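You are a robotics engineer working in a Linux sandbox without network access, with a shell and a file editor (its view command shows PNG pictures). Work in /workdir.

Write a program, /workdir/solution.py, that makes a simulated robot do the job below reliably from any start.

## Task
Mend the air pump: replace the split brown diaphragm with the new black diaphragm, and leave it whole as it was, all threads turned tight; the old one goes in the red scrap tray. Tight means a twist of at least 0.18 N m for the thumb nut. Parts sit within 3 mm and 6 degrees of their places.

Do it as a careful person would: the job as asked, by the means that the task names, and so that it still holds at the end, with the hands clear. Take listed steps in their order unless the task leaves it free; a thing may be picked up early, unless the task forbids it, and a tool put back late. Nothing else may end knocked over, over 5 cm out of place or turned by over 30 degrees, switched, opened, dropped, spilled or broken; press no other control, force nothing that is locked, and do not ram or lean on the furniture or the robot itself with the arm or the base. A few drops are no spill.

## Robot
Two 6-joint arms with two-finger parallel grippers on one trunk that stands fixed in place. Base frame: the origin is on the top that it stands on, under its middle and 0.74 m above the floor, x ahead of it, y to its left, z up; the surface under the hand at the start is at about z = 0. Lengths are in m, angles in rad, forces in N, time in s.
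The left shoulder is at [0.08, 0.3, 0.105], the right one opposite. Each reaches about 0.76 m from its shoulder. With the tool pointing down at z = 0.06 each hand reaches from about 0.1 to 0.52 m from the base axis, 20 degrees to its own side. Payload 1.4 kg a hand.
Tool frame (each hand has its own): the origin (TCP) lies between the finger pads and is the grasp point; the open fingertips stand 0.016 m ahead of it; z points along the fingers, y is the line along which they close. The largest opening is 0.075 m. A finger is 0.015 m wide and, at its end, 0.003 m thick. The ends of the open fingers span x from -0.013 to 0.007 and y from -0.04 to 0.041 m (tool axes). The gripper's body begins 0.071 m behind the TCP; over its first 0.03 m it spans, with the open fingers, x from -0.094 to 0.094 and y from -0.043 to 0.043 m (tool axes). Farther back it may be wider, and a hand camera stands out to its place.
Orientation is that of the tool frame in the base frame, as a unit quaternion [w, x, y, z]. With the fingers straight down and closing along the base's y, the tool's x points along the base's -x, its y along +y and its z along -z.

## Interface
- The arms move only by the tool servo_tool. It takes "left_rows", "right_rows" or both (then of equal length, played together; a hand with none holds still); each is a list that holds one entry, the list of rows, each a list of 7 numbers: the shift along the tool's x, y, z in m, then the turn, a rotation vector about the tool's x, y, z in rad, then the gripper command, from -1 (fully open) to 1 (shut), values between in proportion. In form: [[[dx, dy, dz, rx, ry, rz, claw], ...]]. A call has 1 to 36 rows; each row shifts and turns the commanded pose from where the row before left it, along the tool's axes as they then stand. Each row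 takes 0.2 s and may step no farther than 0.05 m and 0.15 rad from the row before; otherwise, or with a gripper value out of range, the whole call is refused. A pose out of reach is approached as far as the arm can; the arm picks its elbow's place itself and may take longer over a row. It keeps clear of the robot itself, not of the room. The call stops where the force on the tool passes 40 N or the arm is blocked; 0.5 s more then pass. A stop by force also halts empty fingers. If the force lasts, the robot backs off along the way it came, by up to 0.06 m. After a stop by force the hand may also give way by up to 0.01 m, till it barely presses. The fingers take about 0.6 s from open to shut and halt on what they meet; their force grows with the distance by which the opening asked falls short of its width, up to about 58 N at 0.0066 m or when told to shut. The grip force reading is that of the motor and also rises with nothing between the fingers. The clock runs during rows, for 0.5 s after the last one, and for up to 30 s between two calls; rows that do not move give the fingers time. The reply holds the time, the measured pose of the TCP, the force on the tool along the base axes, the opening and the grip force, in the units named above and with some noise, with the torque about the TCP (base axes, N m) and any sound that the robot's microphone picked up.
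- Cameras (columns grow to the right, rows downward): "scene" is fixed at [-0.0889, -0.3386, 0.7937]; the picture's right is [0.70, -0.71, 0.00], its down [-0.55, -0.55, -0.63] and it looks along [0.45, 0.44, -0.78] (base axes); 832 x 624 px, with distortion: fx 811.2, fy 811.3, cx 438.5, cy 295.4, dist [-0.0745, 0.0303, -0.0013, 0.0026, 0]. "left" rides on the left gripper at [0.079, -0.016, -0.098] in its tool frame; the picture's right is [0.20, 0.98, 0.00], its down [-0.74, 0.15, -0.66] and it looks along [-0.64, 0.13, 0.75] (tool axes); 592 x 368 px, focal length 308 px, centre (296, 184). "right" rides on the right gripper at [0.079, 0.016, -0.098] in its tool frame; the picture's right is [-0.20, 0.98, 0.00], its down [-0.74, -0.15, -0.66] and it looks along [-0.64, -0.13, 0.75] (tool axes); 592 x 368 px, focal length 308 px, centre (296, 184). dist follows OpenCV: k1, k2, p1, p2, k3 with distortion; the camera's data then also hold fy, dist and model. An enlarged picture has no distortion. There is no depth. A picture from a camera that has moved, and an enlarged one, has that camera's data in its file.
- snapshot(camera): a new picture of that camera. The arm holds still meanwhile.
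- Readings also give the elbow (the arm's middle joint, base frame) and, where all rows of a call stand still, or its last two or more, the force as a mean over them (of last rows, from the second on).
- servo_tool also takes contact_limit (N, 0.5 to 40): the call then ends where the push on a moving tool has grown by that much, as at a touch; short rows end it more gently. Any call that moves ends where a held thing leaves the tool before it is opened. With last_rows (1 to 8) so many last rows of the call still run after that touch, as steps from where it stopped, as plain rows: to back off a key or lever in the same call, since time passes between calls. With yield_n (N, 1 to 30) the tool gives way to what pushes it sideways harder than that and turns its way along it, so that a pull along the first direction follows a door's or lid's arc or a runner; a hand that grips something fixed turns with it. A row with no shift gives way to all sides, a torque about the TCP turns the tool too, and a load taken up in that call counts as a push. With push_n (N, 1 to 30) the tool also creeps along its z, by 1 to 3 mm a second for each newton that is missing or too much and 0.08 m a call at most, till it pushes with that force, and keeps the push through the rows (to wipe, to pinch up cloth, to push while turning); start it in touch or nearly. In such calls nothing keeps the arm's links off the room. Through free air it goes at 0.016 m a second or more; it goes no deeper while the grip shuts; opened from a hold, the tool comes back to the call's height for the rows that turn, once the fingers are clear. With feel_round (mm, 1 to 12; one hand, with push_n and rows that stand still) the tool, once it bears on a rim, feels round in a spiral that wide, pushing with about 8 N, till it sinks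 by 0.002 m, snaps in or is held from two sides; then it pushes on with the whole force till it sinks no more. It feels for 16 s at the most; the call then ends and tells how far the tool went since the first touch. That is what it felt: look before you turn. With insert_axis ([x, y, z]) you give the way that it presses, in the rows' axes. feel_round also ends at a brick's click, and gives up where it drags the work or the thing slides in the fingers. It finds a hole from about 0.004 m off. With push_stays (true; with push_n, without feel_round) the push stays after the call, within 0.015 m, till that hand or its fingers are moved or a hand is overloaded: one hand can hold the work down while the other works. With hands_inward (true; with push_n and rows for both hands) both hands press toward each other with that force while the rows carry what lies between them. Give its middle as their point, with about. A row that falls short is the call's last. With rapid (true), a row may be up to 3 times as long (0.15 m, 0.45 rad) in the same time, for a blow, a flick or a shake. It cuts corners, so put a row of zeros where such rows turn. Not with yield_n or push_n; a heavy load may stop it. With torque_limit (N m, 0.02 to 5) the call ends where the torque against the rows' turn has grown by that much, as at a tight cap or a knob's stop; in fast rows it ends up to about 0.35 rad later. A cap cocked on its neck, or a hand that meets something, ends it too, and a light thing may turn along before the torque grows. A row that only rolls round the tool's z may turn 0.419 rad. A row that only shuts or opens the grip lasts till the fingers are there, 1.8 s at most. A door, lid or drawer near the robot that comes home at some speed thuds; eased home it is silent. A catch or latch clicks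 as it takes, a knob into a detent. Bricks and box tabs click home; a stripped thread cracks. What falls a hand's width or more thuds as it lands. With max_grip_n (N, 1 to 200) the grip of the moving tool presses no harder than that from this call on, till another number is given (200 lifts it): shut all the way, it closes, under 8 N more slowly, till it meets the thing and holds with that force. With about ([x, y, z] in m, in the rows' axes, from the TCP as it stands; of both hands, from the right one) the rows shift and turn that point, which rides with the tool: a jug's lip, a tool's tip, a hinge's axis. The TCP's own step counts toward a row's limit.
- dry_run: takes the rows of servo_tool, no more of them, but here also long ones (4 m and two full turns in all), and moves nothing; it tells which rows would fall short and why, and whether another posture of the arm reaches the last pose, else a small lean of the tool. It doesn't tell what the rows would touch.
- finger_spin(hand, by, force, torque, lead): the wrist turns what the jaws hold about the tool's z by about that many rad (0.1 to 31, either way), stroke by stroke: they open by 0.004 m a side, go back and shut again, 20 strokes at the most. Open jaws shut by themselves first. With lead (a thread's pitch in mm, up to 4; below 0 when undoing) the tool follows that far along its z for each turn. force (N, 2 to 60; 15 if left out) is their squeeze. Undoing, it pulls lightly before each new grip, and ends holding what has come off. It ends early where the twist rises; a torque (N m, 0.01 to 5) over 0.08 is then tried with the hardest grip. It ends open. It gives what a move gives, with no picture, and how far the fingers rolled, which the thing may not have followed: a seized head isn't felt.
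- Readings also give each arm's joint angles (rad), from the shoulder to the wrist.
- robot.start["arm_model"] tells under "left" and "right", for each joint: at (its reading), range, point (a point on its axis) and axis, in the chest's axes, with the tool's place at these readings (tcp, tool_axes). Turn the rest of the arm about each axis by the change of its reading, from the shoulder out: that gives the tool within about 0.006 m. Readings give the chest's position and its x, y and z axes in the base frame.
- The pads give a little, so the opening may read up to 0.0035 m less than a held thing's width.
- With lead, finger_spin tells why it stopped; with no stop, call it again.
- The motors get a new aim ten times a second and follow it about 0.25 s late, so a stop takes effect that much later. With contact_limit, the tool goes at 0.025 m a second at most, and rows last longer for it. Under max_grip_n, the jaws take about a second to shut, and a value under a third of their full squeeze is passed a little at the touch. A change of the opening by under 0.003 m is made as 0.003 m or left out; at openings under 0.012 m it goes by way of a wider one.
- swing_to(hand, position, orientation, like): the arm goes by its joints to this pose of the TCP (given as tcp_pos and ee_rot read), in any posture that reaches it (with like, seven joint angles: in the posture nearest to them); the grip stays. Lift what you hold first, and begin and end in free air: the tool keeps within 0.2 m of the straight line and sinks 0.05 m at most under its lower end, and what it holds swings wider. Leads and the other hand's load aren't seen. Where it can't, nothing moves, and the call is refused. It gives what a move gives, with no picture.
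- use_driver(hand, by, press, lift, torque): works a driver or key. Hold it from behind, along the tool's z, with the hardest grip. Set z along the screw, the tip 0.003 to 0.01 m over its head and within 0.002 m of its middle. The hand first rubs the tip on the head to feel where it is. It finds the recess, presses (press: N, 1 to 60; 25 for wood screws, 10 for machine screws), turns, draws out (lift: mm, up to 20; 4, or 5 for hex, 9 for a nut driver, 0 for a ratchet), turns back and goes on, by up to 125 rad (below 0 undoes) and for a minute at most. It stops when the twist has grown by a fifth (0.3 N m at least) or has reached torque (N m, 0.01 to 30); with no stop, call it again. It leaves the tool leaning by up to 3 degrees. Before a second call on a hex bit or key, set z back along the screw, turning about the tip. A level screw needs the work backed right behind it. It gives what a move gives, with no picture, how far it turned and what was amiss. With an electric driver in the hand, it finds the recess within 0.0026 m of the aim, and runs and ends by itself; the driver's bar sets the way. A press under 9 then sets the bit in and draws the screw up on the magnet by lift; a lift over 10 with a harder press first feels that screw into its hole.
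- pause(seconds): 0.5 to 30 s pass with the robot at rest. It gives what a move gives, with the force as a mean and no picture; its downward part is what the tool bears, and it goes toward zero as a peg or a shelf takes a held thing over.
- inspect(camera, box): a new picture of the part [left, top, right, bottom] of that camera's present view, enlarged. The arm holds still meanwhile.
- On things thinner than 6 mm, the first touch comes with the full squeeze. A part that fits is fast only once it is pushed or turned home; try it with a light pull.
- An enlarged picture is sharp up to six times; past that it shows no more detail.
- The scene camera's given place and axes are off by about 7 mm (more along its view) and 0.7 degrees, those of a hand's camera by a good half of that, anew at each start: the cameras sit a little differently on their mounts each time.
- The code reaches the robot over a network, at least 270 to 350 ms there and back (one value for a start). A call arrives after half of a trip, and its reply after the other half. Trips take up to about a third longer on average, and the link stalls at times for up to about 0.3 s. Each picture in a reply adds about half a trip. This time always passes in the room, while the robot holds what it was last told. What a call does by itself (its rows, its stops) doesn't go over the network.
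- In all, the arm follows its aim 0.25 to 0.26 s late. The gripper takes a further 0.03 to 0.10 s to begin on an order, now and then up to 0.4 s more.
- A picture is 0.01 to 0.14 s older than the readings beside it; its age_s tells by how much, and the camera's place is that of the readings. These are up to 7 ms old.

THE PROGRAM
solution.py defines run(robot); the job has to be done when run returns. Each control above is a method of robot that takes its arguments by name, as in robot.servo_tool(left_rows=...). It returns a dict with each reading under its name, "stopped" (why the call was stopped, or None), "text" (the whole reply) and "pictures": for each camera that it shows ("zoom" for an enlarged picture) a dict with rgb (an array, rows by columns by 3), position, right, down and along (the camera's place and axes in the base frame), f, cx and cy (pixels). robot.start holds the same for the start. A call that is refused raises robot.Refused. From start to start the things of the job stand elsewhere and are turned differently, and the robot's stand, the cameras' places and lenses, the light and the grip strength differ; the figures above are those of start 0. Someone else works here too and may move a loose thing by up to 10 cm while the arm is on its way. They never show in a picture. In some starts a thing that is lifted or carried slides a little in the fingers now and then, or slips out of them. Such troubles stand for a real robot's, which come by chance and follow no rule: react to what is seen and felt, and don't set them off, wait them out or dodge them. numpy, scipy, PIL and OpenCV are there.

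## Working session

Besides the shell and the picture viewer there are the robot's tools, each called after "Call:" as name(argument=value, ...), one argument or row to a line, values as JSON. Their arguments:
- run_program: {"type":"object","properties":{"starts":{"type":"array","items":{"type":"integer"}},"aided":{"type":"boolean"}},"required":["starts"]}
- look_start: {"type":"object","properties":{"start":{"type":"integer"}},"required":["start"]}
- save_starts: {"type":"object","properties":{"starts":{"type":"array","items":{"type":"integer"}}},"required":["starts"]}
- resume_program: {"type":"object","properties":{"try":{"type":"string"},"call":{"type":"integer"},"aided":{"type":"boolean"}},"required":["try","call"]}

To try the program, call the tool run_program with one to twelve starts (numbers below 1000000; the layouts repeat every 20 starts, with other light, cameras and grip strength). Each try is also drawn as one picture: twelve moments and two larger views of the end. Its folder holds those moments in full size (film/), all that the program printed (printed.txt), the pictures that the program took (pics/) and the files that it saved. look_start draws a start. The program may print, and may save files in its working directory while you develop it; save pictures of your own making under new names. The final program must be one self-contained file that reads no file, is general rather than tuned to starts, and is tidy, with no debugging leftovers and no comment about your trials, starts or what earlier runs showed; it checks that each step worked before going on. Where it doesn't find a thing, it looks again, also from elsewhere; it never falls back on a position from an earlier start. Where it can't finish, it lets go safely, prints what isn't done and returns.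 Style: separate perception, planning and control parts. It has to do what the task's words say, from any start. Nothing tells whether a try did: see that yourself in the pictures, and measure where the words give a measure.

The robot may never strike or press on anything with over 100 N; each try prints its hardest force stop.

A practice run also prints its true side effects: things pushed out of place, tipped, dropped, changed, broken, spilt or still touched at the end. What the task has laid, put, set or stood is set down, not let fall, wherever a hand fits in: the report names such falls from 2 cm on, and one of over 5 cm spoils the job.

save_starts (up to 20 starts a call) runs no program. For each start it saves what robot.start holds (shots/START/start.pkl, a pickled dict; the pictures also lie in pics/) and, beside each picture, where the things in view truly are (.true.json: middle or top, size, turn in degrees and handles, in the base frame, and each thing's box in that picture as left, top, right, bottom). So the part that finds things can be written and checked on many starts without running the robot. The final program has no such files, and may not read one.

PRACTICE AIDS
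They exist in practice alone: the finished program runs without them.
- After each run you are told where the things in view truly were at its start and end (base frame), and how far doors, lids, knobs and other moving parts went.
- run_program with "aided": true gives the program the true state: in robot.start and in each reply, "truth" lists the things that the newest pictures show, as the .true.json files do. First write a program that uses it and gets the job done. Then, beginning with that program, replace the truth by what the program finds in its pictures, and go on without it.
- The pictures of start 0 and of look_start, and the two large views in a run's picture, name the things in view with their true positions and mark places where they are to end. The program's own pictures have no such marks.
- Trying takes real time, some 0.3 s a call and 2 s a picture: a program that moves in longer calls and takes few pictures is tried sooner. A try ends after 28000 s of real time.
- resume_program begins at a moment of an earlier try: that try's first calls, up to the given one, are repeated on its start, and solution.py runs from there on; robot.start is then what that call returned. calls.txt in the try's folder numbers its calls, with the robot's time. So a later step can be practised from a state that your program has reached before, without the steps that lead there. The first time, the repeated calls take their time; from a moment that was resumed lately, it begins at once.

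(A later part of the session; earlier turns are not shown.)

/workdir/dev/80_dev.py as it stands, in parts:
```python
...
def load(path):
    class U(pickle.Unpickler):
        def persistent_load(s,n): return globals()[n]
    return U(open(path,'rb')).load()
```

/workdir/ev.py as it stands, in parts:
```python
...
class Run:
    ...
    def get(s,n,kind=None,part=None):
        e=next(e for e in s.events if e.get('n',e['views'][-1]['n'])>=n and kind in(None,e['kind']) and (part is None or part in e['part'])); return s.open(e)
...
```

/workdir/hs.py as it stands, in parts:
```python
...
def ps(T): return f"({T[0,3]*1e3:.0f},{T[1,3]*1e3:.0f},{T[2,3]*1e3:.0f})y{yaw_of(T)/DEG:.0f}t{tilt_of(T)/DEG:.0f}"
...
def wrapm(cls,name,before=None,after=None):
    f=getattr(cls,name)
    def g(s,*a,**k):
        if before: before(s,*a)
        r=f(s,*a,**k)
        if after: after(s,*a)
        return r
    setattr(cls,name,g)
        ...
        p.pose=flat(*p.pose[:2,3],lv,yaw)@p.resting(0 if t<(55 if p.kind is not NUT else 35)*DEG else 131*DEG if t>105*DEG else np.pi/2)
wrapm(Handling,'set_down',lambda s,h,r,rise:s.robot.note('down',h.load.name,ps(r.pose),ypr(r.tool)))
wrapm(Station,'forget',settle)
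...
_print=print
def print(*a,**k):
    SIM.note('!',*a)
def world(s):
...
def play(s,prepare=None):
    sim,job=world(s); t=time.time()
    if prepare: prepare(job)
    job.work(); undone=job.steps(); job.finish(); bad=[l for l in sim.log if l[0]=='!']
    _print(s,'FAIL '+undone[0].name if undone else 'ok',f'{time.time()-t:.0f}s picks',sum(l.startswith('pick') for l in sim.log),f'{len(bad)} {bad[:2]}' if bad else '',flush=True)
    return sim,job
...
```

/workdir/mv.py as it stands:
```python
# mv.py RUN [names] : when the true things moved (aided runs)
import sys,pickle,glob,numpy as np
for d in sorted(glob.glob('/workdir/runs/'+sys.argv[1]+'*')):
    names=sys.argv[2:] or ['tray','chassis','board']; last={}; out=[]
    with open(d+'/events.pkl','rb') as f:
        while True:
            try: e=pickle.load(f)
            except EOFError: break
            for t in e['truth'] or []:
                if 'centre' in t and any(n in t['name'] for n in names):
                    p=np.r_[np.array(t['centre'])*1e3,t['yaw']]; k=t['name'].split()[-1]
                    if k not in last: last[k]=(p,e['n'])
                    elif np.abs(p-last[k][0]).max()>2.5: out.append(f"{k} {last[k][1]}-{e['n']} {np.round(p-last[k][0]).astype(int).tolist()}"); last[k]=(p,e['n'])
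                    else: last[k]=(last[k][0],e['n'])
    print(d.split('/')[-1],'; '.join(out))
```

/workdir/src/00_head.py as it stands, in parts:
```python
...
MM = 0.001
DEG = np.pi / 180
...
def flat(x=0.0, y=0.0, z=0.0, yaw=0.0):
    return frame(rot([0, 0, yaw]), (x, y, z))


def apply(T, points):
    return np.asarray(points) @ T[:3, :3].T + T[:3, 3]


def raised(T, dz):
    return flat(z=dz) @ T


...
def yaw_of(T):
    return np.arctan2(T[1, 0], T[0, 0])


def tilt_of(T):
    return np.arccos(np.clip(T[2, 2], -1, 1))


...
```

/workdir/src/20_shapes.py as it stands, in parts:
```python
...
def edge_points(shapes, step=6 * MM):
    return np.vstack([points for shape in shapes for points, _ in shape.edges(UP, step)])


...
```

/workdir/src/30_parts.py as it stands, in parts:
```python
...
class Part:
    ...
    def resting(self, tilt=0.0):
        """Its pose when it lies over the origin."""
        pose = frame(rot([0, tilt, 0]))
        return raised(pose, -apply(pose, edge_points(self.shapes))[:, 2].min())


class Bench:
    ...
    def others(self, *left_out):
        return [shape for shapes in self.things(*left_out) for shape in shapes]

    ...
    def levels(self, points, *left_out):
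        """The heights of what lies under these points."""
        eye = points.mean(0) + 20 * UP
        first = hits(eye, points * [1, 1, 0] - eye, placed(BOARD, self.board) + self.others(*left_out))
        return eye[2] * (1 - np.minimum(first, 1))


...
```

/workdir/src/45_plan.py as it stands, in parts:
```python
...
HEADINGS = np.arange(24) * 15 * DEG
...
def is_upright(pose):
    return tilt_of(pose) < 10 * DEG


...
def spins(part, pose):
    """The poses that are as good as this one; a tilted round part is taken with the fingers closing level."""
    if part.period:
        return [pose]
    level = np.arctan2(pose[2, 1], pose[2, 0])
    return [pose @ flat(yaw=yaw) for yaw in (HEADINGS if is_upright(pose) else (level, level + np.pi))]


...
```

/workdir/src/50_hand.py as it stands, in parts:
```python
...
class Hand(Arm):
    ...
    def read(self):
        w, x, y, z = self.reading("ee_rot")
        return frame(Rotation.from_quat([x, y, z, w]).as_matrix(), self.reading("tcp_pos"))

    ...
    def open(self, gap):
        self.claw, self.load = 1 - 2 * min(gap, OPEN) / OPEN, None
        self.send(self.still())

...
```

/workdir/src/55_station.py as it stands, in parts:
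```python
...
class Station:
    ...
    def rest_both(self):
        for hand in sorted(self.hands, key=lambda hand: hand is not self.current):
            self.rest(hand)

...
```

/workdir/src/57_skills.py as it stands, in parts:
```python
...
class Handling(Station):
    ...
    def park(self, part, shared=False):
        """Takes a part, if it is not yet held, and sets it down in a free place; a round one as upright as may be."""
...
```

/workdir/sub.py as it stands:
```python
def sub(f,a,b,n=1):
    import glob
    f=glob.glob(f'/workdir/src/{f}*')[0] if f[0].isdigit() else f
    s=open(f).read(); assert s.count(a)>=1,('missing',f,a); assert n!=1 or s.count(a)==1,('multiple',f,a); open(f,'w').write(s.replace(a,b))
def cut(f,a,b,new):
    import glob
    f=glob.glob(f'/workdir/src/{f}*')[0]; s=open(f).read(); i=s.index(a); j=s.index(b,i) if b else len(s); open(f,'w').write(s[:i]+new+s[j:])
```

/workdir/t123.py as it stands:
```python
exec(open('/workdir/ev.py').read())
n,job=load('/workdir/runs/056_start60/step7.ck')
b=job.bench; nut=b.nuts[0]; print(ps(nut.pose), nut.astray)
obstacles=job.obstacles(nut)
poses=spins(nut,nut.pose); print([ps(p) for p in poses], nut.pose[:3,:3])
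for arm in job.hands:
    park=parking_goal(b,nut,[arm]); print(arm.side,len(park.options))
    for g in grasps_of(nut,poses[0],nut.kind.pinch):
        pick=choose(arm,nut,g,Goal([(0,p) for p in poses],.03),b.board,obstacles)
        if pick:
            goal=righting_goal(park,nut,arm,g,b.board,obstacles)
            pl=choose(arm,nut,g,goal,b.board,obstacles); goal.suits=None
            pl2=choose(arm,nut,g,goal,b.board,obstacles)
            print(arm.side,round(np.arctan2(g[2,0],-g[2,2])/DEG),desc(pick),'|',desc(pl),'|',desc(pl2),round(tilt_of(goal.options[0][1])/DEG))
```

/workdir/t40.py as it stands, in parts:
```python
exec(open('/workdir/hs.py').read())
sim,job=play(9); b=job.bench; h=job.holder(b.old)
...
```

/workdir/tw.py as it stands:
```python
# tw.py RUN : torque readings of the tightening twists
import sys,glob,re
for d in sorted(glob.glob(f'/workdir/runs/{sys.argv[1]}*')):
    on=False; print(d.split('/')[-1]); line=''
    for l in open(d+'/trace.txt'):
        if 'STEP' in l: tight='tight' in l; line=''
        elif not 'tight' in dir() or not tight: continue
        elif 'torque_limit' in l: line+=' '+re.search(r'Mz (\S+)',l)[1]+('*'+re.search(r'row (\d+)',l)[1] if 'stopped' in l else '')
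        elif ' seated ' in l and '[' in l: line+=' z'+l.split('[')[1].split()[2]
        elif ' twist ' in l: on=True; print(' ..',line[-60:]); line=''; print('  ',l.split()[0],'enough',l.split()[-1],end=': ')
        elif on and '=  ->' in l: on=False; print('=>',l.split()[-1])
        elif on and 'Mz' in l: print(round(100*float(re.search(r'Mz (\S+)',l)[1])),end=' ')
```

```bash
cd /workdir; cat > mc.py <<'E'
# python3 mc.py seed n_per_state layouts... [part=substr]: random drops, can the planner recover?
import sys; ARG=sys.argv[1:]; sys.argv=['x']
exec(open('/workdir/hs.py').read())
import copy as _c
only=[a[5:] for a in ARG if a.startswith('part=')]; ARG=[a for a in ARG if '=' not in a]
rng=np.random.default_rng(int(ARG[0])); N=int(ARG[1]); CARRY=[]
def grab(job):
    b=job.bench
    return dict(parts={p.name:(p.pose,p.sits,p.seat) for p in b.parts})
def rec(s,h,r,*a):
    if REC: CARRY.append((grab(s),h.load.name,h.load.pose[:3,3].copy(),r.pose[:3,3].copy(),yaw_of(h.load.pose)))
wrapm(Handling,'set_down',rec); wrapm(Handling,'engage',lambda s,h,p,r:rec(s,h,r))
def states(s):
    global REC
    f=f'/workdir/mc/{s}.pkl'
    if not os.path.exists(f):
        REC=True; CARRY.clear(); play(s); pickle.dump(CARRY,open(f,'wb'))
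    REC=False; return pickle.load(open(f,'rb'))
def setup(s,st):
    sim,job=world(s)
    for p in job.bench.parts: p.pose,p.sits,p.seat=st['parts'][p.name]
    for h in job.hands: h.calibrated=True
    job.rest_both(); return sim,job
def drop(job,part,a,b,yaw):
    bench=job.bench
    for _ in range(300):
        sd=.035 if not part.period else .012
        xy=(a+(b-a)*rng.uniform())[:2]+rng.normal(0,sd,2)
        tilt=rng.choice({'t':[0,0,46*DEG,90*DEG,np.pi,np.pi],'n':[0,90*DEG,131*DEG],'o':[0,90*DEG,131*DEG]}.get(part.name[0],[0]))
        y=rng.uniform(0,6.28) if not part.period else yaw+rng.normal(0,.5)
        pose=flat(*xy,0,y)@part.resting(tilt); pts=apply(pose,edge_points(part.shapes,3*MM)); lv=bench.levels(pts,part)
        if np.ptp(lv)<1*MM and xy[0]>.14: return raised(pose,lv.max())
def trial(s,st,name,pose):
    sim,job=setup(s,st); part=next(p for p in job.bench.parts if p.name==name); part.pose,part.sits,part.astray=pose,None,True
    try:
        for k in range(6):
            up=is_upright(part.pose); job.park(part)
            if up or k and is_upright(part.pose): return None
        return 'loop'
    except Trouble as e: return f'{k}: {e}'
if ARG[2:]:
  os.makedirs('/workdir/mc',exist_ok=True); tally=Counter(); fails=[]
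  for s in map(int,ARG[2:]):
    for st,name,a,b,yaw in states(s):
        if only and only[0] not in name: continue
        for _ in range(N):
            sim,job=setup(s,st); part=next(p for p in job.bench.parts if p.name==name); pose=drop(job,part,a,b,yaw)
            if pose is None: continue
            part.pose=pose; gap=cKDTree(edge_points(job.bench.others(part),3*MM)[:,:2]).query(apply(pose,edge_points(part.shapes,3*MM))[:,:2])[0].min()
            r=trial(s,st,name,pose); key=name.split()[0]+f'{tilt_of(pose)/DEG:.0f}'; tally[key,'n']+=1; tally[key,'f']+=bool(r)
            if r: _print(s,name,ps(pose),f'gap {gap*1e3:.0f}',r[:70],flush=True); fails.append((s,st,name,pose))
  _print({k:f"{tally[k,'f']}/{tally[k,'n']}" for k in sorted({k for k,_ in tally})}); pickle.dump(fails,open(f'/workdir/mc/fails{ARG[0]}.pkl','wb'))
E
cat > e.py <<'E'
exec(open('sub.py').read())
sub('45_plan','''(HEADINGS if is_upright(pose) else (level, level + np.pi))''','''(HEADINGS if abs(pose[2, 2]) > 0.985 else (level, level + np.pi))''')
E
python3 e.py; python3 t123.py | tail -12; (timeout 560 python3 mc.py 1 2 0 2 4 > /tmp/a.txt 2>&1 & timeout 560 python3 mc.py 2 2 1 3 7 > /tmp/b.txt 2>&1; wait); cat /tmp/a.txt /tmp/b.txt
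```

```text
(331.3,212.1,25.0) y180.0 t180.0 True
['(331.3,212.1,25.0) y180.0 t180.0', '(331.3,212.1,25.0) y165.0 t180.0', '(331.3,212.1,25.0) y150.0 t180.0', '(331.3,212.1,25.0) y135.0 t180.0', '(331.3,212.1,25.0) y120.0 t180.0', '(331.3,212.1,25.0) y105.0 t180.0', '(331.3,212.1,25.0) y90.0 t180.0', '(331.3,212.1,25.0) y75.0 t180.0', '(331.3,212.1,25.0) y60.0 t180.0', '(331.3,212.1,25.0) y45.0 t180.0', '(331.3,212.1,25.0) y30.0 t180.0', '(331.3,212.1,25.0) y15.0 t180.0', '(331.3,212.1,25.0) y-0.0 t180.0', '(331.3,212.1,25.0) y-15.0 t180.0', '(331.3,212.1,25.0) y-30.0 t180.0', '(331.3,212.1,25.0) y-45.0 t180.0', '(331.3,212.1,25.0) y-60.0 t180.0', '(331.3,212.1,25.0) y-75.0 t180.0', '(331.3,212.1,25.0) y-90.0 t180.0', '(331.3,212.1,25.0) y-105.0 t180.0', '(331.3,212.1,25.0) y-120.0 t180.0', '(331.3,212.1,25.0) y-135.0 t180.0', '(331.3,212.1,25.0) y-150.0 t180.0', '(331.3,212.1,25.0) y-165.0 t180.0'] [[-1.  0. -0.]
 [ 0.  1. -0.]
 [ 0. -0. -1.]]
left 240
right 240
0 ok 42s picks 7 
0 thumb nut 1 (363,200,25)y-68t180 gap 51 0: the thumb nut 1 seems to lie where no hand can move it
0 thumb nut 1 (315,199,25)y18t180 gap 26 0: the thumb nut 1 seems to lie where no hand can move it
0 thumb nut 2 (286,35,82)y104t180 gap 7 0: the thumb nut 2 seems to lie where no hand can move it
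0 thumb nut 1 (299,179,25)y-39t180 gap 15 0: the thumb nut 1 seems to lie where no hand can move it
0 thumb nut 2 (244,242,25)y45t180 gap 97 0: the thumb nut 2 seems to lie where no hand can move it
0 thumb nut 2 (309,95,82)y-51t180 gap 8 0: the thumb nut 2 seems to lie where no hand can move it
2 ok 39s picks 7 
2 thumb nut 1 (305,199,25)y1t180 gap 31 0: the thumb nut 1 seems to lie where no hand can move it
2 thumb nut 1 (299,182,25)y89t180 gap 25 0: the thumb nut 1 seems to lie where no hand can move it
2 thumb nut 2 (280,191,21)y10t90 gap 4 0: the thumb nut 2 seems to lie where no hand can move it
2 lever (360,185,9)y-19t0 gap 6 0: the lever seems to lie where no hand can move it
2 thumb nut 1 (250,215,25)y-58t180 gap 81 0: the thumb nut 1 seems to lie where no hand can move it
2 thumb nut 2 (307,282,25)y42t180 gap 106 0: the thumb nut 2 seems to lie where no hand can move it
4 ok 39s picks 7 
4 thumb nut 1 (259,185,25)y-156t180 gap 58 0: the thumb nut 1 seems to lie where no hand can move it
4 thumb nut 2 (353,196,25)y18t180 gap 42 0: the thumb nut 2 seems to lie where no hand can move it
4 old diaphragm (245,-52,23)y-48t90 gap 2 0: the old diaphragm seems to lie where no hand can move it
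4 thumb nut 1 (287,138,21)y-169t90 gap 8 0: the thumb nut 1 seems to lie where no hand can move it
{'cover0': '0/12', 'lever0': '1/12', 'new0': '0/3', 'new131': '0/3', 'old0': '0/2', 'old131': '0/3', 'old90': '1/1', 'thumb0': '0/7', 'thumb180': '12/12', 'thumb46': '0/1', 'thumb90': '2/4'}
1 ok 42s picks 7 
1 thumb nut 1 (315,185,25)y61t180 gap 35 0: the thumb nut 1 seems to lie where no hand can move it
1 thumb nut 2 (306,153,21)y-39t90 gap 12 0: the thumb nut 2 seems to lie where no hand can move it
1 new diaphragm (232,154,23)y21t90 gap 11 0: the new diaphragm seems to lie where no hand can move it
3 ok 41s picks 7 
3 thumb nut 1 (253,84,82)y166t180 gap 3 0: the thumb nut 1 seems to lie where no hand can move it
3 thumb nut 1 (188,216,25)y-87t180 gap 91 0: the thumb nut 1 seems to lie where no hand can move it
3 thumb nut 1 (254,222,25)y-141t180 gap 69 0: the thumb nut 1 seems to lie where no hand can move it
3 thumb nut 1 (213,202,25)y-56t180 gap 71 0: the thumb nut 1 seems to lie where no hand can move it
3 thumb nut 2 (343,125,25)y-136t180 gap 46 0: the thumb nut 2 seems to lie where no hand can move it
7 ok 41s picks 7 
7 thumb nut 2 (391,-184,25)y-161t180 gap 45 0: the thumb nut 2 seems to lie where no hand can move it
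7 thumb nut 1 (351,178,25)y-11t180 gap 57 0: the thumb nut 1 seems to lie where no hand can move it
{'cover0': '0/12', 'lever0': '0/12', 'new0': '0/2', 'new90': '1/4', 'old0': '0/1', 'old131': '0/2', 'old90': '0/3', 'thumb0': '0/9', 'thumb180': '8/8', 'thumb46': '0/4', 'thumb90': '1/3'}
```

```bash
cd /workdir
python3 mv.py 056 2>&1 | cut -c1-260 | head -40; python3 tw.py 056 | cut -c1-250
```

```text
056_start60 
056_start62 chassis 609-616 [-3, 0, 0, -1]
056_start63 
056_start65 chassis 354-362 [-3, -2, 0, -1]; chassis 774-781 [3, 9, 0, -4]; chassis 800-808 [-3, 4, 0, -1]; chassis 980-988 [-4, -2, 0, -7]
056_start66 
056_start67 chassis 683-704 [3, 0, 0, -1]
056_start69 
056_start71 
056_start73 
056_start76 
056_start78 
056_start79 chassis 173-188 [-1, -3, 0, 2]; chassis 626-634 [-3, -8, 0, -8]; chassis 835-845 [-3, -2, 0, -1]
056_start60
056_start62
 .. 0.09 z1.6 0.02 z1.7 0.1 z0.8 0.05 z1. 0.04 z0.4 -0.11*8 z0.4
   679 enough 0.300000: -1 10 12 9 13 14 22 18 26 0 => 0.18
 ..  z1.2
   697 enough 0.300000: 7 39 36 42 10 => 0.36
 .. .08 z2.6 0.07 z2.6 0.06 z1.8 0.04 z1. 0.09 z1. -0.15*12 z-0.
   824 enough 0.300000: 2 15 19 27 37 34 40 11 => 0.34
 ..  z0.4 z0.4 z0.4 z-0.3
   848 enough 0.300000: 10 45 34 16 2 => 0.16
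 ..  z0.3
   860 enough 0.300000: 7 42 37 32 -3 => 0.32
 ..  z0.2 z0.7 z0.4 z-0.3
   882 enough 0.300000: 8 46 46 39 -3 => 0.39
 ..  z-0.1 z-0.1 z-0.2 z0.
   901 enough 0.300000: 5 19 18 10 17 23 36 40 42 3 => 0.36
056_start63
 .. 08 z2.7 0.05 z2.3 0.09 z1.8 0.01 z1. 0.09 z0.5 -0.11*12 z0.4
   629 enough 0.300000: -8 31 31 35 -5 => 0.31
 ..  0.09 z1.8 0.1 z1.6 0.08 z1.5 0.05 z1. 0.07 z0.5 -0.1*12 z0.
   761 enough 0.300000: 2 35 38 45 10 => 0.35
 ..  z0.6 z0.4 z0.1 z-0.
   781 enough 0.300000: -2 8 22 36 42 43 6 => 0.36
 ..  z3. z1.2 z1.3 z-0.5
   804 enough 0.300000: -1 17 22 37 47 52 3 => 0.37
056_start65
 ..  z0.7 0.09 z0.3 0.09 z0.1 0.08 z-0.2 0.07 z-0.3 -0.1*7 z-0.7
   784 enough 0.32: -1 10 11 9 10 14 11 15 16 -3 => 0.14
 ..  z-1.6 -0.08*2 z-1.6
   811 enough 0.32: 1 12 16 15 17 15 17 17 16 0 => 0.17
 ..  z-1.5
   828 enough 0.32: 3 20 18 22 22 20 19 20 26 -9 => 0.22
 ..  z-1.5
   844 enough 0.32: 4 22 23 26 27 28 27 29 27 -6 => 0.27
 ..  z-1.5
   862 enough 0.32: 7 30 35 33 34 2 => 0.33
 .. 04 z1.9 0.08 z1.6 0.06 z1. 0.09 z0.8 0.09 z0.4 -0.15*12 z-0.
   990 enough 0.31: 3 28 31 35 40 43 1 => 0.35
 ..  z-0.6 z-0.8 z-1.1 z-1.1
   1012 enough 0.31: 6 27 32 34 32 2 => 0.32
 ..  z0.6 z1.3 z-0.1 z-0.2
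   1034 enough 0.31: 4 23 18 28 27 43 43 45 4 => 0.43
056_start66
 .. 11 z1.5 0.13 z1. 0.1 z0.5 0.08 z0.3 0.05 z-0.1 -0.11*5 z-0.5
   697 enough 0.305000: 1 16 14 21 13 12 10 15 12 -2 => 0.15
 ..  z-1.4 -0.04*2 z-0.5
   723 enough 0.305000: 2 14 16 13 18 17 15 20 17 2 => 0.17
 ..  z-1.4
   743 enough 0.305000: 4 16 21 19 20 19 20 26 25 3 => 0.21
 ..  z-1.5
   765 enough 0.305000: 3 19 21 19 23 25 24 29 23 3 => 0.24
 ..  z-1.5
   785 enough 0.305000: 5 25 28 22 17 21 26 35 31 -5 => 0.28
 ..  z-1.3
   808 enough 0.305000: 7 30 28 32 30 34 32 3 => 0.32
 .. 07 z2.5 0.06 z2. 0.07 z1.2 0.1 z1.7 0.07 z0.6 -0.12*12 z-0.2
   942 enough 0.300000: -4 10 17 30 33 37 37 5 => 0.33
 ..  z-1.2 z-1.1 z-1.7 z-1.4
   965 enough 0.300000: 6 30 25 19 25 30 37 36 31 4 => 0.31
 ..  z0.7 z0.4 z0.4 z0.4
   992 enough 0.300000: 2 22 13 16 25 29 46 41 51 9 => 0.41
056_start67
 ..  z2.2 0.08 z1.9 0.09 z1.5 0.12 z0.5 0.04 z0.3 -0.08*12 z-0.1
   668 enough 0.300000: -5 12 19 22 25 29 33 30 43 2 => 0.3
 ..  z-0.7
   688 enough 0.300000: 0 25 15 16 13 17 23 37 43 -2 => 0.25
 ..  z-0.7
   708 enough 0.300000: 6 25 19 13 6 -2 => 0.13
 ..  z-0.3 -0.14*2 z-0.2
   732 enough 0.300000: 0 27 20 22 19 12 10 5 => 0.2
 ..  z-0.3
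   748 enough 0.300000: 2 24 25 21 12 -7 => 0.21
 ..  z0.1
   763 enough 0.300000: 4 30 33 30 24 14 -6 => 0.3
 ..  z-0.3
   780 enough 0.300000: 4 42 37 31 -2 => 0.31
 .. 12 z2.3 0.05 z2.1 0.08 z1.1 0.09 z0.8 0.09 z0.3 0.0*12 z-0.2
   907 enough 0.305000: 4 35 35 44 5 => 0.35
 ..  z0.5 z0.4 z-0.3 z0.2
   931 enough 0.300000: -5 7 10 8 8 10 11 15 13 -1 => 0.11
 ..  z0.2 -0.24*2 z0.1
   960 enough 0.300000: 5 31 12 11 11 11 16 10 17 2 => 0.16
 ..  z0.
   978 enough 0.300000: -3 11 14 17 15 14 22 20 19 -1 => 0.19
 ..  z-0.1
   998 enough 0.300000: 1 16 21 20 20 22 23 20 28 9 => 0.22
 ..  z0.
   1018 enough 0.300000: -1 19 18 19 24 17 13 24 26 -1 => 0.24
 ..  z0.1
   1038 enough 0.300000: 5 33 23 13 3 -7 => 0.13
 ..  z0.1 -0.02*3 z0.1
   1063 enough 0.300000: 3 25 17 15 9 21 27 27 38 4 => 0.27
 ..  z-0.1
   1085 enough 0.300000: 9 46 32 27 18 -7 => 0.27
 ..  z-0.1
   1101 enough 0.300000: 10 44 28 31 27 24 7 -13 => 0.28
 ..  z-0.1
   1117 enough 0.300000: 2 24 21 26 27 23 27 25 35 0 => 0.27
 ..  z0.2
   1137 enough 0.300000: -8 16 13 14 25 32 27 30 38 -6 => 0.3
 ..  z-0.2
   1157 enough 0.300000: 2 29 30 28 25 18 -7 => 0.28
 ..  z0.1
   1172 enough 0.300000: 4 31 34 42 -5 => 0.31
 ..  z0. z-0.2 z-0.7 z-0.1
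   1192 enough 0.300000: -3 38 49 50 9 => 0.38
 ..  z0.5 z0.5 z0.2 z0.3
   1214 enough 0.305000: 8 27 35 35 42 14 => 0.35
056_start69
 ..  z2.1 0.07 z1.6 0.07 z1. 0.09 z0.4 0.07 z-0.2 -0.07*12 z-0.1
   650 enough 0.290000: 4 29 34 45 45 1 => 0.34
 .. .0 z3. 0.08 z2.4 0.04 z1.9 0.07 z1.4 0.03 z0.8 -0.09*12 z0.2
   780 enough 0.300000: 1 13 17 20 23 27 35 38 48 6 => 0.35
 ..  z-0.4 z-0.3 z-0.5 z-0.5
   809 enough 0.300000: -3 9 21 34 47 46 -2 => 0.34
 ..  z1. z1.1 z1. z0.3
   832 enough 0.300000: 5 30 30 26 14 -4 => 0.26
 ..  z-0.6
   846 enough 0.300000: 3 45 41 40 0 => 0.4
 ..  z0.1 z0.1 z-0.4 z-0.4
   866 enough 0.300000: -7 17 10 17 32 44 50 -1 => 0.32
 ..  z1.2 z1.2 z1. z0.2
   889 enough 0.300000: -1 40 40 37 1 => 0.37
056_start71
 .. z2.2 0.09 z1.9 -0.07 z1.4 0.08 z0.9 0.08 z0.1 -0.07*12 z-0.3
   802 enough 0.31: -3 28 33 33 35 -2 => 0.33
 .. 08 z2.4 0.08 z1.3 0.09 z0.7 0.1 z0.5 0.0 z0.1 -0.12*12 z-0.8
   1014 enough 0.31: 1 31 42 36 35 -3 => 0.35
 ..  z0.2 z0. z0.1 z-0.6
   1036 enough 0.31: -8 17 30 29 37 38 46 -1 => 0.37
 ..  z-1.6 z-1.3 z-1.4 z-1.5
   1059 enough 0.31: 1 29 33 42 37 6 => 0.33
056_start73
056_start76
 .. 7 z2. 0.09 z1.6 0.04 z1.3 0.08 z0.5 0.07 z-0. -0.01*12 z-0.3
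   597 enough 0.300000: -3 33 42 35 -1 => 0.33
 ..  z2. 0.06 z1.6 0.08 z1.1 0.06 z0.6 0.07 z-0.1 -0.15*12 z-0.1
   726 enough 0.300000: 8 13 16 27 24 36 34 34 12 => 0.34
 ..  z1.1 z1.1 z0.7 z-0.2
   749 enough 0.300000: 2 39 45 52 -2 => 0.39
 ..  z2.4 z1.6 z1.6 z-0.5
   771 enough 0.300000: -1 27 30 23 16 -1 => 0.23
 ..  z-2.
   783 enough 0.300000: -3 39 44 39 -1 => 0.39
 ..  z1.1 z1.1 z0.7 z-0.
   805 enough 0.300000: 8 40 39 42 1 => 0.39
 ..  z1.8 z1.3 z1.7 z0.4
   826 enough 0.300000: 7 47 51 44 4 => 0.44
056_start78
 .. .07 z2.5 0.06 z1.9 0.1 z1.4 0.0 z0.7 0.1 z0.2 -0.08*12 z-0.1
   635 enough 0.300000: -2 14 21 28 32 36 32 -1 => 0.32
 .. 07 z2.5 0.08 z2. -0.01 z1.7 0.09 z1.3 0.1 z0.6 -0.2*12 z-0.1
   764 enough 0.300000: -3 29 31 38 37 -1 => 0.31
 ..  z0.2 z0.2 z0.4 z0.2
   783 enough 0.300000: 0 17 14 21 22 30 39 41 40 3 => 0.39
 ..  z-1. z-1.2 z-1. z-0.4
   808 enough 0.300000: -3 9 19 33 40 45 2 => 0.33
056_start79
 ..  z2.3 0.11 z1.9 -0.01 z1. 0.1 z0.6 0.08 z-0.2 -0.18*12 z-0.3
   636 enough 0.290000: -2 25 26 30 36 41 8 => 0.3
 .. 04 z2.5 0.04 z2.1 0.07 z1.6 0.06 z1. 0.09 z0.6 -0.12*12 z-0.
   772 enough 0.290000: -6 5 8 11 18 14 21 21 24 -7 => 0.21
 ..  z0.1
   790 enough 0.290000: 4 36 38 34 9 => 0.34
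 ..  z2.1 z1.6 z1.6 z0.1
   812 enough 0.290000: -2 10 6 9 29 41 38 45 9 => 0.38
 ..  z-0.5 z-0.3 z-0.1 z-0.2
   836 enough 0.290000: -4 35 40 37 6 => 0.35
```

```bash
cd /workdir; cat nuty.py; python3 nuty.py 056_start65 765 1058 | cut -c1-1500; python3 nuty.py 056_start66 685 1010| cut -c1-1500; python3 nuty.py 056_start67 655 1230 | cut -c1-2500; grep -h "heard" runs/056_start*/trace.txt | grep -o "heard[^']*" | sort | uniq -c
```

```text
# nt.py RUN_startS from to : true nut turn/height and chassis yaw at each event
import sys,pickle
d='/workdir/runs/'+sys.argv[1]; a,b=int(sys.argv[2]),int(sys.argv[3]); last=None
with open(d+'/events.pkl','rb') as f:
    while True:
        try: e=pickle.load(f)
        except EOFError: break
        if a<=e['n']<=b and e['n']!=last and e['truth']:
            last=e['n']
            if len(sys.argv)>4: print(e['truth']); break
            print(e['n'],[(t['name'][-7:],[round(x*1e3) for x in t['centre']],t['yaw']) for t in e['truth'] if 'nut' in t['name'] and t['centre'][2]>.06 or 'chassis' in t['name']])
767 [('chassis', [349, 107, 43], -33.0), ('umb nut', [404, 71, 76], 52.0)]
774 [('chassis', [349, 107, 43], -33.0), ('umb nut', [404, 71, 75], -58.0)]
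781 [('chassis', [351, 114, 43], -38.0), ('umb nut', [403, 73, 75], -149.0)]
800 [('chassis', [351, 114, 43], -38.0), ('umb nut', [402, 74, 75], -173.0)]
808 [('chassis', [348, 118, 43], -39.0), ('umb nut', [400, 76, 75], -174.0)]
826 [('chassis', [348, 118, 43], -39.0), ('umb nut', [400, 77, 75], 163.0)]
843 [('chassis', [348, 119, 43], -39.0), ('umb nut', [400, 77, 75], 138.0)]
860 [('chassis', [348, 119, 43], -39.0), ('umb nut', [399, 77, 75], 114.0)]
874 [('chassis', [347, 119, 43], -40.0), ('umb nut', [398, 77, 75], 102.0)]
876 [('chassis', [347, 119, 43], -40.0), ('umb nut', [398, 77, 75], 102.0)]
878 [('chassis', [347, 119, 43], -40.0), ('umb nut', [398, 77, 75], 102.0)]
882 [('chassis', [347, 119, 43], -40.0), ('umb nut', [398, 77, 75], 102.0)]
885 [('chassis', [347, 119, 43], -40.0), ('umb nut', [295, 159, 104], 6.0), ('umb nut', [398, 77, 75], 102.0)]
890 [('chassis', [347, 119, 43], -40.0), ('umb nut', [296, 161, 96], 5.0), ('umb nut', [398, 77, 75], 102.0)]
894 [('chassis', [347, 119, 43], -40.0), ('umb nut', [301, 158, 84], 6.0), ('umb nut', [398, 77, 75], 102.0)]
896 [('chassis', [347, 119, 43], -40.0), ('umb nut', [299, 160, 84], 5.0), ('umb nut', [398, 77, 75], 102.0)]
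898 [('chassis', [347, 119, 43], -40.0), ('umb nut', [296, 162, 81], 6.0), ('umb nut', [398, 77, 75], 102.0)]
905 [('chassis', [347, 119, 43], -40.0), ('umb nut', [296, 162, 81], 6.0)]
913 [('chassis', [347, 120, 43], -40.0), ('umb nut', [297, 162, 80], 165.0)]
920 [('chassis', [347, 120, 43], -40.0), ('umb nut', [297, 162, 80], -33.0)]
927 [('chassis', [347, 120, 43], -40.0), ('umb nut', [296, 162, 79], 129.0)]
934 [('chassis', [347, 120, 43], -40.0), ('umb nut', [296, 162, 79], -71.0)]
941 [('chassis', [347, 120, 43], -40.0), ('umb nut', [296, 162, 78], 92.0)]
949 [('chassis', [347, 120, 43], -40.0), ('umb nut', [296, 162, 78], -109.0)]
957 [('chassis', [347, 120, 43], -40.0), ('umb nut', [296, 162, 77], 52.0)]
965 [('chassis', [347, 120, 43], -40.0), ('umb nut', [296, 162, 77], -147.0)]
973 [('chassis', [347, 120, 43], -40.0), ('umb nut', [296, 162, 76], 13.0)]
980 [('chassis', [347, 120, 43], -40.0), ('umb nut', [296, 163, 75], 174.0)]
988 [('chassis', [344, 116, 43], -46.0), ('umb nut', [298, 164, 75], -5.0)]
1001 [('chassis', [344, 116, 43], -46.0), ('umb nut', [299, 164, 75], -18.0), ('umb nut', [390, 69, 75], 95.0)]
1003 [('chassis', [344, 116, 43], -46.0), ('umb nut', [299, 164, 75], -18.0), ('umb nut', [390, 69, 75], 95.0)]
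1006 [('chassis', [344, 116, 43], -46.0), ('umb nut', [299, 164, 75], -18.0), ('umb nut', [390, 69, 75], 96.0)]
1010 [('chassis', [344, 116, 43], -46.0), ('umb nut', [299, 164, 75], -18.0), ('umb nut', [390, 69, 75], 96.0)]
1022 [('chassis', [344, 116, 43], -47.0), ('umb nut', [299, 164, 75], -16.0)]
1024 [('chassis', [344, 116, 43], -47.0), ('umb nut', [299, 164, 75], -16.0)]
1027 [('chassis', [344, 116, 43], -47.0), ('umb nut', [299, 164, 75], -16.0)]
1033 [('chassis', [344, 116, 43], -47.0), ('umb nut', [299, 164, 75], -15.0)]
1048 [('chassis', [344, 117, 43], -47.0), ('umb nut', [299, 165, 75], -22.0), ('umb nut', [390, 68, 75], 85.0)]
1050 [('chassis', [344, 117, 43], -47.0), ('umb nut', [299, 165, 75], -22.0), ('umb nut', [390, 68, 75], 85.0)]
1052 [('chassis', [344, 117, 43], -47.0), ('umb nut', [299, 165, 75], -22.0), ('umb nut', [390, 68, 75], 85.0)]
1055 [('chassis', [344, 117, 43], -47.0), ('umb nut', [299, 165, 75], -22.0), ('umb nut', [390, 68, 75], 85.0)]
1057 [('chassis', [344, 117, 43], -47.0), ('umb nut', [299, 165, 75], -22.0), ('umb nut', [390, 68, 75], 85.0)]
687 [('chassis', [355, 62, 43], -90.0), ('umb nut', [356, -4, 75], 158.0)]
694 [('chassis', [355, 62, 43], -90.0), ('umb nut', [356, -4, 75], 89.0)]
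712 [('chassis', [355, 62, 43], -89.0), ('umb nut', [355, -4, 75], 73.0)]
720 [('chassis', [355, 62, 43], -90.0), ('umb nut', [355, -4, 75], 72.0)]
738 [('chassis', [355, 62, 43], -90.0), ('umb nut', [355, -4, 75], 46.0)]
761 [('chassis', [355, 62, 43], -90.0), ('umb nut', [355, -4, 75], 21.0)]
782 [('chassis', [355, 63, 43], -90.0), ('umb nut', [355, -3, 75], -4.0)]
803 [('chassis', [355, 63, 43], -90.0), ('umb nut', [354, -3, 75], -16.0)]
823 [('chassis', [355, 64, 43], -90.0), ('umb nut', [355, -2, 75], -34.0)]
825 [('chassis', [355, 64, 43], -90.0), ('umb nut', [355, -2, 75], -34.0)]
827 [('chassis', [355, 64, 43], -90.0), ('umb nut', [355, -2, 75], -34.0)]
833 [('chassis', [355, 64, 43], -90.0), ('umb nut', [355, -2, 75], -34.0)]
837 [('chassis', [355, 64, 43], -90.0), ('umb nut', [354, 128, 105], -62.0), ('umb nut', [355, -2, 75], -34.0)]
840 [('chassis', [355, 64, 43], -90.0), ('umb nut', [355, 130, 95], -62.0), ('umb nut', [355, -2, 75], -34.0)]
843 [('chassis', [355, 64, 43], -90.0), ('umb nut', [360, 128, 84], -62.0), ('umb nut', [355, -2, 75], -34.0)]
845 [('chassis', [355, 64, 43], -90.0), ('umb nut', [357, 129, 84], -62.0), ('umb nut', [355, -2, 75], -34.0)]
847 [('chassis', [355, 64, 43], -90.0), ('umb nut', [354, 131, 84], -62.0), ('umb nut', [355, -2, 75], -34.0)]
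849 [('chassis', [355, 64, 43], -90.0), ('umb nut', [355, 130, 81], -61.0), ('umb nut', [355, -2, 75], -34.0)]
856 [('chassis', [355, 64, 43], -90.0), ('umb nut', [355, 130, 81], -61.0), ('umb nut', [355, -2, 75], -34.0)]
865 [('chassis', [355, 64, 43], -90.0), ('umb nut', [355, 130, 80], 98.0), ('umb nut', [355, -2, 75], -34.0)]
872 [('chassis', [355, 64, 43], -90.0), ('umb nut', [356, 130, 80], -101.0), ('umb nut', [355, -2, 75], -34.0)]
880 [('chassis', [355, 64, 43], -90.0), ('umb nut', [356, 130, 79], 61.0), ('umb nut', [355, -2, 75], -34.0)]
887 [('chassis', [355, 64, 43], -90.0), ('umb nut', [356, 130, 79], -141.0), ('umb nut', [355, -2, 75], -34.0)]
894 [('chassis', [355, 64, 43], -90.0), ('umb nut', [356, 130, 78], 20.0), ('umb nut', [355, -2, 75], -34.0)]
901 [('chassis', [356, 64, 43], -90.0), ('umb nut', [356, 130, 78], -178.0), ('umb nut', [355, -2, 75], -35.0)]
909 [('chassis', [356, 64, 43], -90.0), ('umb nut', [356, 130, 77], -18.0), ('umb nut', [355, -2, 75], -35.0)]
918 [('chassis', [356, 64, 43], -90.0), ('umb nut', [356, 130, 77], 143.0), ('umb nut', [355, -2, 75], -35.0)]
925 [('chassis', [356, 64, 43], -91.0), ('umb nut', [356, 130, 76], -57.0), ('umb nut', [355, -2, 75], -35.0)]
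933 [('chassis', [356, 64, 43], -91.0), ('umb nut', [356, 130, 75], 102.0), ('umb nut', [355, -2, 75], -35.0)]
941 [('chassis', [356, 64, 43], -91.0), ('umb nut', [357, 130, 75], -73.0), ('umb nut', [355, -2, 75], -35.0)]
954 [('chassis', [356, 64, 43], -91.0), ('umb nut', [357, 130, 75], -81.0), ('umb nut', [355, -2, 75], -35.0)]
957 [('chassis', [356, 64, 43], -91.0), ('umb nut', [357, 130, 75], -81.0), ('umb nut', [355, -2, 75], -35.0)]
959 [('chassis', [356, 64, 43], -91.0), ('umb nut', [357, 130, 75], -81.0), ('umb nut', [355, -2, 75], -35.0)]
963 [('chassis', [356, 64, 43], -91.0), ('umb nut', [357, 130, 75], -81.0), ('umb nut', [355, -2, 75], -35.0)]
980 [('chassis', [356, 64, 43], -91.0), ('umb nut', [357, 130, 75], -78.0), ('umb nut', [355, -2, 75], -44.0)]
983 [('chassis', [356, 64, 43], -91.0), ('umb nut', [357, 130, 75], -78.0), ('umb nut', [355, -2, 75], -44.0)]
985 [('chassis', [356, 64, 43], -91.0), ('umb nut', [357, 130, 75], -78.0), ('umb nut', [355, -2, 75], -44.0)]
991 [('chassis', [356, 64, 43], -91.0), ('umb nut', [357, 130, 75], -78.0), ('umb nut', [355, -2, 75], -44.0)]
1007 [('chassis', [356, 64, 43], -91.0), ('umb nut', [357, 130, 75], -85.0), ('umb nut', [355, -2, 75], -44.0)]
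1009 [('chassis', [356, 64, 43], -91.0), ('umb nut', [357, 130, 75], -85.0), ('umb nut', [355, -2, 75], -44.0)]
659 [('chassis', [386, 34, 43], -84.0), ('umb nut', [393, -32, 75], 108.0)]
666 [('chassis', [386, 34, 43], -84.0), ('umb nut', [393, -32, 75], -63.0)]
683 [('chassis', [386, 34, 43], -84.0), ('umb nut', [393, -32, 75], -74.0)]
704 [('chassis', [387, 34, 43], -85.0), ('umb nut', [394, -32, 75], -77.0)]
721 [('chassis', [387, 34, 43], -85.0), ('umb nut', [394, -32, 75], -77.0)]
730 [('chassis', [388, 34, 43], -84.0), ('umb nut', [394, -32, 75], -77.0)]
745 [('chassis', [388, 34, 43], -84.0), ('umb nut', [394, -31, 75], -77.0)]
762 [('chassis', [388, 34, 43], -84.0), ('umb nut', [394, -31, 75], -77.0)]
775 [('chassis', [388, 35, 43], -84.0), ('umb nut', [395, -31, 75], -78.0)]
792 [('chassis', [388, 35, 43], -84.0), ('umb nut', [395, -31, 75], -80.0)]
794 [('chassis', [388, 35, 43], -84.0), ('umb nut', [395, -31, 75], -80.0)]
796 [('chassis', [388, 35, 43], -84.0), ('umb nut', [395, -31, 75], -80.0)]
800 [('chassis', [388, 35, 43], -84.0), ('umb nut', [395, -31, 75], -80.0)]
803 [('chassis', [388, 35, 43], -84.0), ('umb nut', [385, 101, 106], 67.0), ('umb nut', [395, -31, 75], -80.0)]
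806 [('chassis', [388, 35, 43], -84.0), ('umb nut', [380, 101, 95], 67.0), ('umb nut', [395, -31, 75], -80.0)]
809 [('chassis', [388, 35, 43], -84.0), ('umb nut', [378, 102, 84], 67.0), ('umb nut', [395, -31, 75], -80.0)]
811 [('chassis', [388, 35, 43], -84.0), ('umb nut', [381, 101, 81], 67.0), ('umb nut', [395, -31, 75], -80.0)]
818 [('chassis', [388, 35, 43], -84.0), ('umb nut', [381, 101, 81], 67.0), ('umb nut', [395, -31, 75], -80.0)]
826 [('chassis', [388, 35, 43], -84.0), ('umb nut', [381, 101, 80], -132.0), ('umb nut', [395, -31, 75], -80.0)]
834 [('chassis', [388, 35, 43], -84.0), ('umb nut', [381, 101, 80], 31.0), ('umb nut', [395, -31, 75], -80.0)]
841 [('chassis', [388, 35, 43], -84.0), ('umb nut', [382, 101, 79], -169.0), ('umb nut', [395, -31, 75], -80.0)]
849 [('chassis', [388, 35, 43], -84.0), ('umb nut', [382, 101, 79], -7.0), ('umb nut', [395, -31, 75], -80.0)]
859 [('chassis', [388, 35, 43], -84.0), ('umb nut', [382, 101, 78], 153.0), ('umb nut', [395, -31, 75], -80.0)]
866 [('chassis', [388, 35, 43], -84.0), ('umb nut', [382, 101, 78], -47.0), ('umb nut', [395, -31, 75], -80.0)]
874 [('chassis', [388, 35, 43], -84.0), ('umb nut', [382, 101, 77], 115.0), ('umb nut', [395, -31, 75], -80.0)]
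882 [('chassis', [388, 35, 43], -84.0), ('umb nut', [382, 101, 77], -85.0), ('umb nut', [395, -31, 75], -80.0)]
889 [('chassis', [388, 35, 43], -84.0), ('umb nut', [382, 101, 76], 75.0), ('umb nut', [395, -31, 75], -80.0)]
898 [('chassis', [388, 35, 43], -84.0), ('umb nut', [382, 101, 75], -121.0), ('umb nut', [395, -31, 75], -80.0)]
905 [('chassis', [388, 35, 43], -84.0), ('umb nut', [382, 101, 75], 57.0), ('umb nut', [395, -30, 75], -80.0)]
917 [('chassis', [388, 35, 43], -85.0), ('umb nut', [382, 101, 75], 49.0), ('umb nut', [395, -30, 75], -80.0)]
921 [('chassis', [388, 35, 43], -85.0), ('umb nut', [382, 101, 75], 49.0), ('umb nut', [395, -30, 75], -80.0)]
924 [('chassis', [388, 35, 43], -85.0), ('umb nut', [382, 101, 75], 49.0), ('umb nut', [395, -30, 75], -80.0)]
929 [('chassis', [388, 35, 43], -85.0), ('umb nut', [382, 101, 75], 49.0), ('umb nut', [395, -30, 75], -80.0)]
947 [('chassis', [388, 35, 43], -85.0), ('umb nut', [382, 101, 75], 49.0), ('umb nut', [395, -30, 75], -105.0)]
958 [('chassis', [388, 35, 43], -84.0), ('umb nut', [382, 101, 75], 49.0), ('umb nut', [395, -30, 75], -105.0)]
975 [('chassis', [389, 35, 43], -84.0), ('umb nut', [382, 101, 75], 49.0), ('umb nut', [395, -30, 75], -123.0)]
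993 [('chassis', [389, 36, 43], -84.0), ('umb nut', [382, 101, 75], 50.0), ('umb nut', [395, -30, 75], -143.0)]
1015 [('chassis', [389, 36, 43], -84.0), ('umb nut', [382, 101, 75], 51.0), ('umb nut', [395, -30, 75], -164.0)]
1034 [('chassis', [389, 36, 43], -84.0), ('umb nut', [382, 101, 75], 52.0), ('umb nut', [395, -30, 75], -169.0)]
1049 [('chassis', [389, 36, 43], -84.0), ('umb nut', [382, 101, 75], 54.0), ('umb nut', [395, -30, 75], -166.0)]
1060 [('chassis', [389, 36, 43], -85.0), ('umb nut', [383, 102, 75], 55.0), ('umb nut', [395, -30, 75], -165.0)]
1080 [('chassis', [389, 36, 43], -85.0), ('umb nut', [383, 102, 75], 55.0), ('umb nut', [395, -30, 75], -172.0)]
1096 [('chassis', [389, 36, 43], -85.0), ('umb nut', [383, 102, 75], 55.0), ('umb nut', [395, -30, 75], -171.0)]
1114 [('chassis', [389, 36, 43], -85.0), ('umb nut', [383, 102, 75], 56.0), ('umb nut', [395, -30, 75], -169.0)]
1132 [('chassis', [389, 36, 43], -85.0), ('umb nut', [383, 102, 75], 57.0), ('umb nut', [395, -30, 75], 171.0)]
1155 [('chassis', [389, 36, 43], -85.0), ('umb nut', [383, 102, 75], 58.0), ('umb nut', [395, -30, 75], 167.0)]
1170 [('chassis', [389, 36, 43], -85.0), ('umb nut', [383, 102, 75], 58.0), ('umb nut', [395, -30, 75], 161.0)]
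1181 [('chassis', [389, 36, 43], -85.0), ('umb nut', [383, 102, 75], 59.0), ('umb nut', [395, -30, 75], 152.0)]
1183 [('chassis', [389, 36, 43], -85.0), ('umb nut', [383, 102, 75], 59.0), ('umb nut', [395, -30, 75], 152.0)]
1185 [('chassis', [389, 36, 43], -85.0), ('umb nut', [383, 102, 75], 59.0), ('umb nut', [395, -30, 75], 152.0)]
1189 [('chassis', [389, 36, 43], -85.0), ('umb nut', [383, 102, 75], 59.0), ('umb nut', [395, -30, 75], 153.0)]
1202 [('chassis', [389, 36, 43], -85.0), ('umb nut', [383, 102, 75], 59.0), ('umb nut', [395, -30, 75], 153.0)]
1204 [('chassis', [389, 36, 43], -85.0), ('umb nut', [383, 102, 75], 59.0), ('umb nut', [395, -30, 75], 153.0)]
1209 [('chassis', [389, 36, 43], -85.0), ('umb nut', [383, 102, 75], 59.0), ('umb nut', [395, -30, 75], 153.0)]
1213 [('chassis', [389, 36, 43], -85.0), ('umb nut', [383, 102, 75], 59.0), ('umb nut', [395, -30, 75], 153.0)]
1224 [('chassis', [389, 36, 43], -85.0), ('umb nut', [383, 102, 75], 49.0), ('umb nut', [395, -30, 75], 153.0)]
1226 [('chassis', [389, 36, 43], -85.0), ('umb nut', [383, 102, 75], 49.0), ('umb nut', [395, -30, 75], 153.0)]
1228 [('chassis', [389, 36, 43], -85.0), ('umb nut', [383, 102, 75], 49.0), ('umb nut', [395, -30, 75], 153.0)]
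     11 heard: pop
     11 heard: snap
```

```bash
cd /workdir; cat > tot.py <<'E'
# tot.py RUN : true turn of each nut (relative to chassis) since it was set on its stud
import sys,pickle,glob,numpy as np
for d in sorted(glob.glob(f'/workdir/runs/{sys.argv[1]}_start*')):
    ev=[]
    with open(d+'/events.pkl','rb') as f:
        while True:
            try: ev.append(pickle.load(f))
            except EOFError: break
    tot={}; last={}; cy=None; hist={1:[],-1:[]}
    for e in ev:
        if not e['truth']: continue
        for t in e['truth']:
            if 'chassis' in t['name']: cy=t['yaw']; cc=np.array(t['centre'])
        if cy is None: continue
        u=np.array([np.cos(np.radians(cy)),np.sin(np.radians(cy)),0])
        for t in e['truth']:
            if 'nut' in t['name']:
                p=np.array(t['centre'])-cc; k=1 if p@u>0 else -1
                if np.linalg.norm((p-u*k*.066)[:2])<.004 and .07<t['centre'][2]<.09:
                    y=t['yaw']-cy; z=t['centre'][2]
                    if z>.0825: tot[k]=0; hist[k]=[]
                    elif k in tot:
                        tot[k]+=(y-last[k]+290)%360-290
                        if tot[k]<-1950 and (not hist[k] or abs(hist[k][-1]+tot[k])>1): hist[k].append(int(-tot[k]))
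                    last[k]=y
    print(d[-7:],[[h-2160 for h in hist[k]][-7:] for k in hist])
E
for r in 054 055 056; do python3 tot.py $r; done
```

```text
start41 [[-163, 0, 15], [-169, -5, 18]]
start43 [[-172, -47, -15, 1, 13], [-162, 8, 15]]
start46 [[-4, 137, 209, 219, 251, 277, 286], [-167, 16, 19]]
start48 [[-167, -70, 2, 37, 68, 101], [-168, 8, 18]]
start51 [[-168, 7, 19], [-172, 9, 16]]
start57 [[-155, 46, 217, 227], [-164, 10, 16]]
start40 [[-158, 4, 20], [-104, 70, 79]]
start42 [[-94, -3, 13], [-170, 8, 15]]
start45 [[-85, 6, 39, 71, 101, 116], [-166, 11, 18]]
start47 [[-167, 4, 17], [-167, 7, 20]]
start49 [[-166, 6, 17], [-168, 9, 17]]
start50 [[-27, 140, 158], [-172, 11, 16]]
start52 [[-172, 13, 18], [-156, 44, 216, 224]]
start53 [[-168, 5, 18], [-169, 11, 19]]
start54 [[-55, 120, 133], [-170, 13, 17]]
start55 [[-163, 7, 20], [-166, 13, 18]]
start56 [[-165, 5, 16], [-171, 30, 204, 213]]
start59 [[], []]
start60 [[], []]
start62 [[-89, -8, 7, 15, 17, 21], [-170, 6, 12, 17]]
start63 [[-164, 8, 13, 18], [-167, 12, 19, 23]]
start65 [[], [-169, 4, 17, 14, 20]]
start66 [[18, 44, 69, 94, 106, 124, 133], [-165, 10, 18, 15, 22]]
start67 [[106, 113, 110, 130, 134, 140, 149], [17, 15, 13, 11, 9, 7, 17]]
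start69 [[-164, 5, 15, 18, 20], [-157, 43, 203, 224, 226, 228]]
start71 [[-168, 6, 14, 19], [-167, 8, 14, 17]]
start73 [[], []]
start76 [[-165, 10, 15, 21, 23], [-165, -6, 15, 19, 22]]
start78 [[-167, 5, 14, 20], [-165, 9, 18, 21]]
start79 [[-170, -6, 11, 17, 20], [-167, 5, 17, 21]]
```

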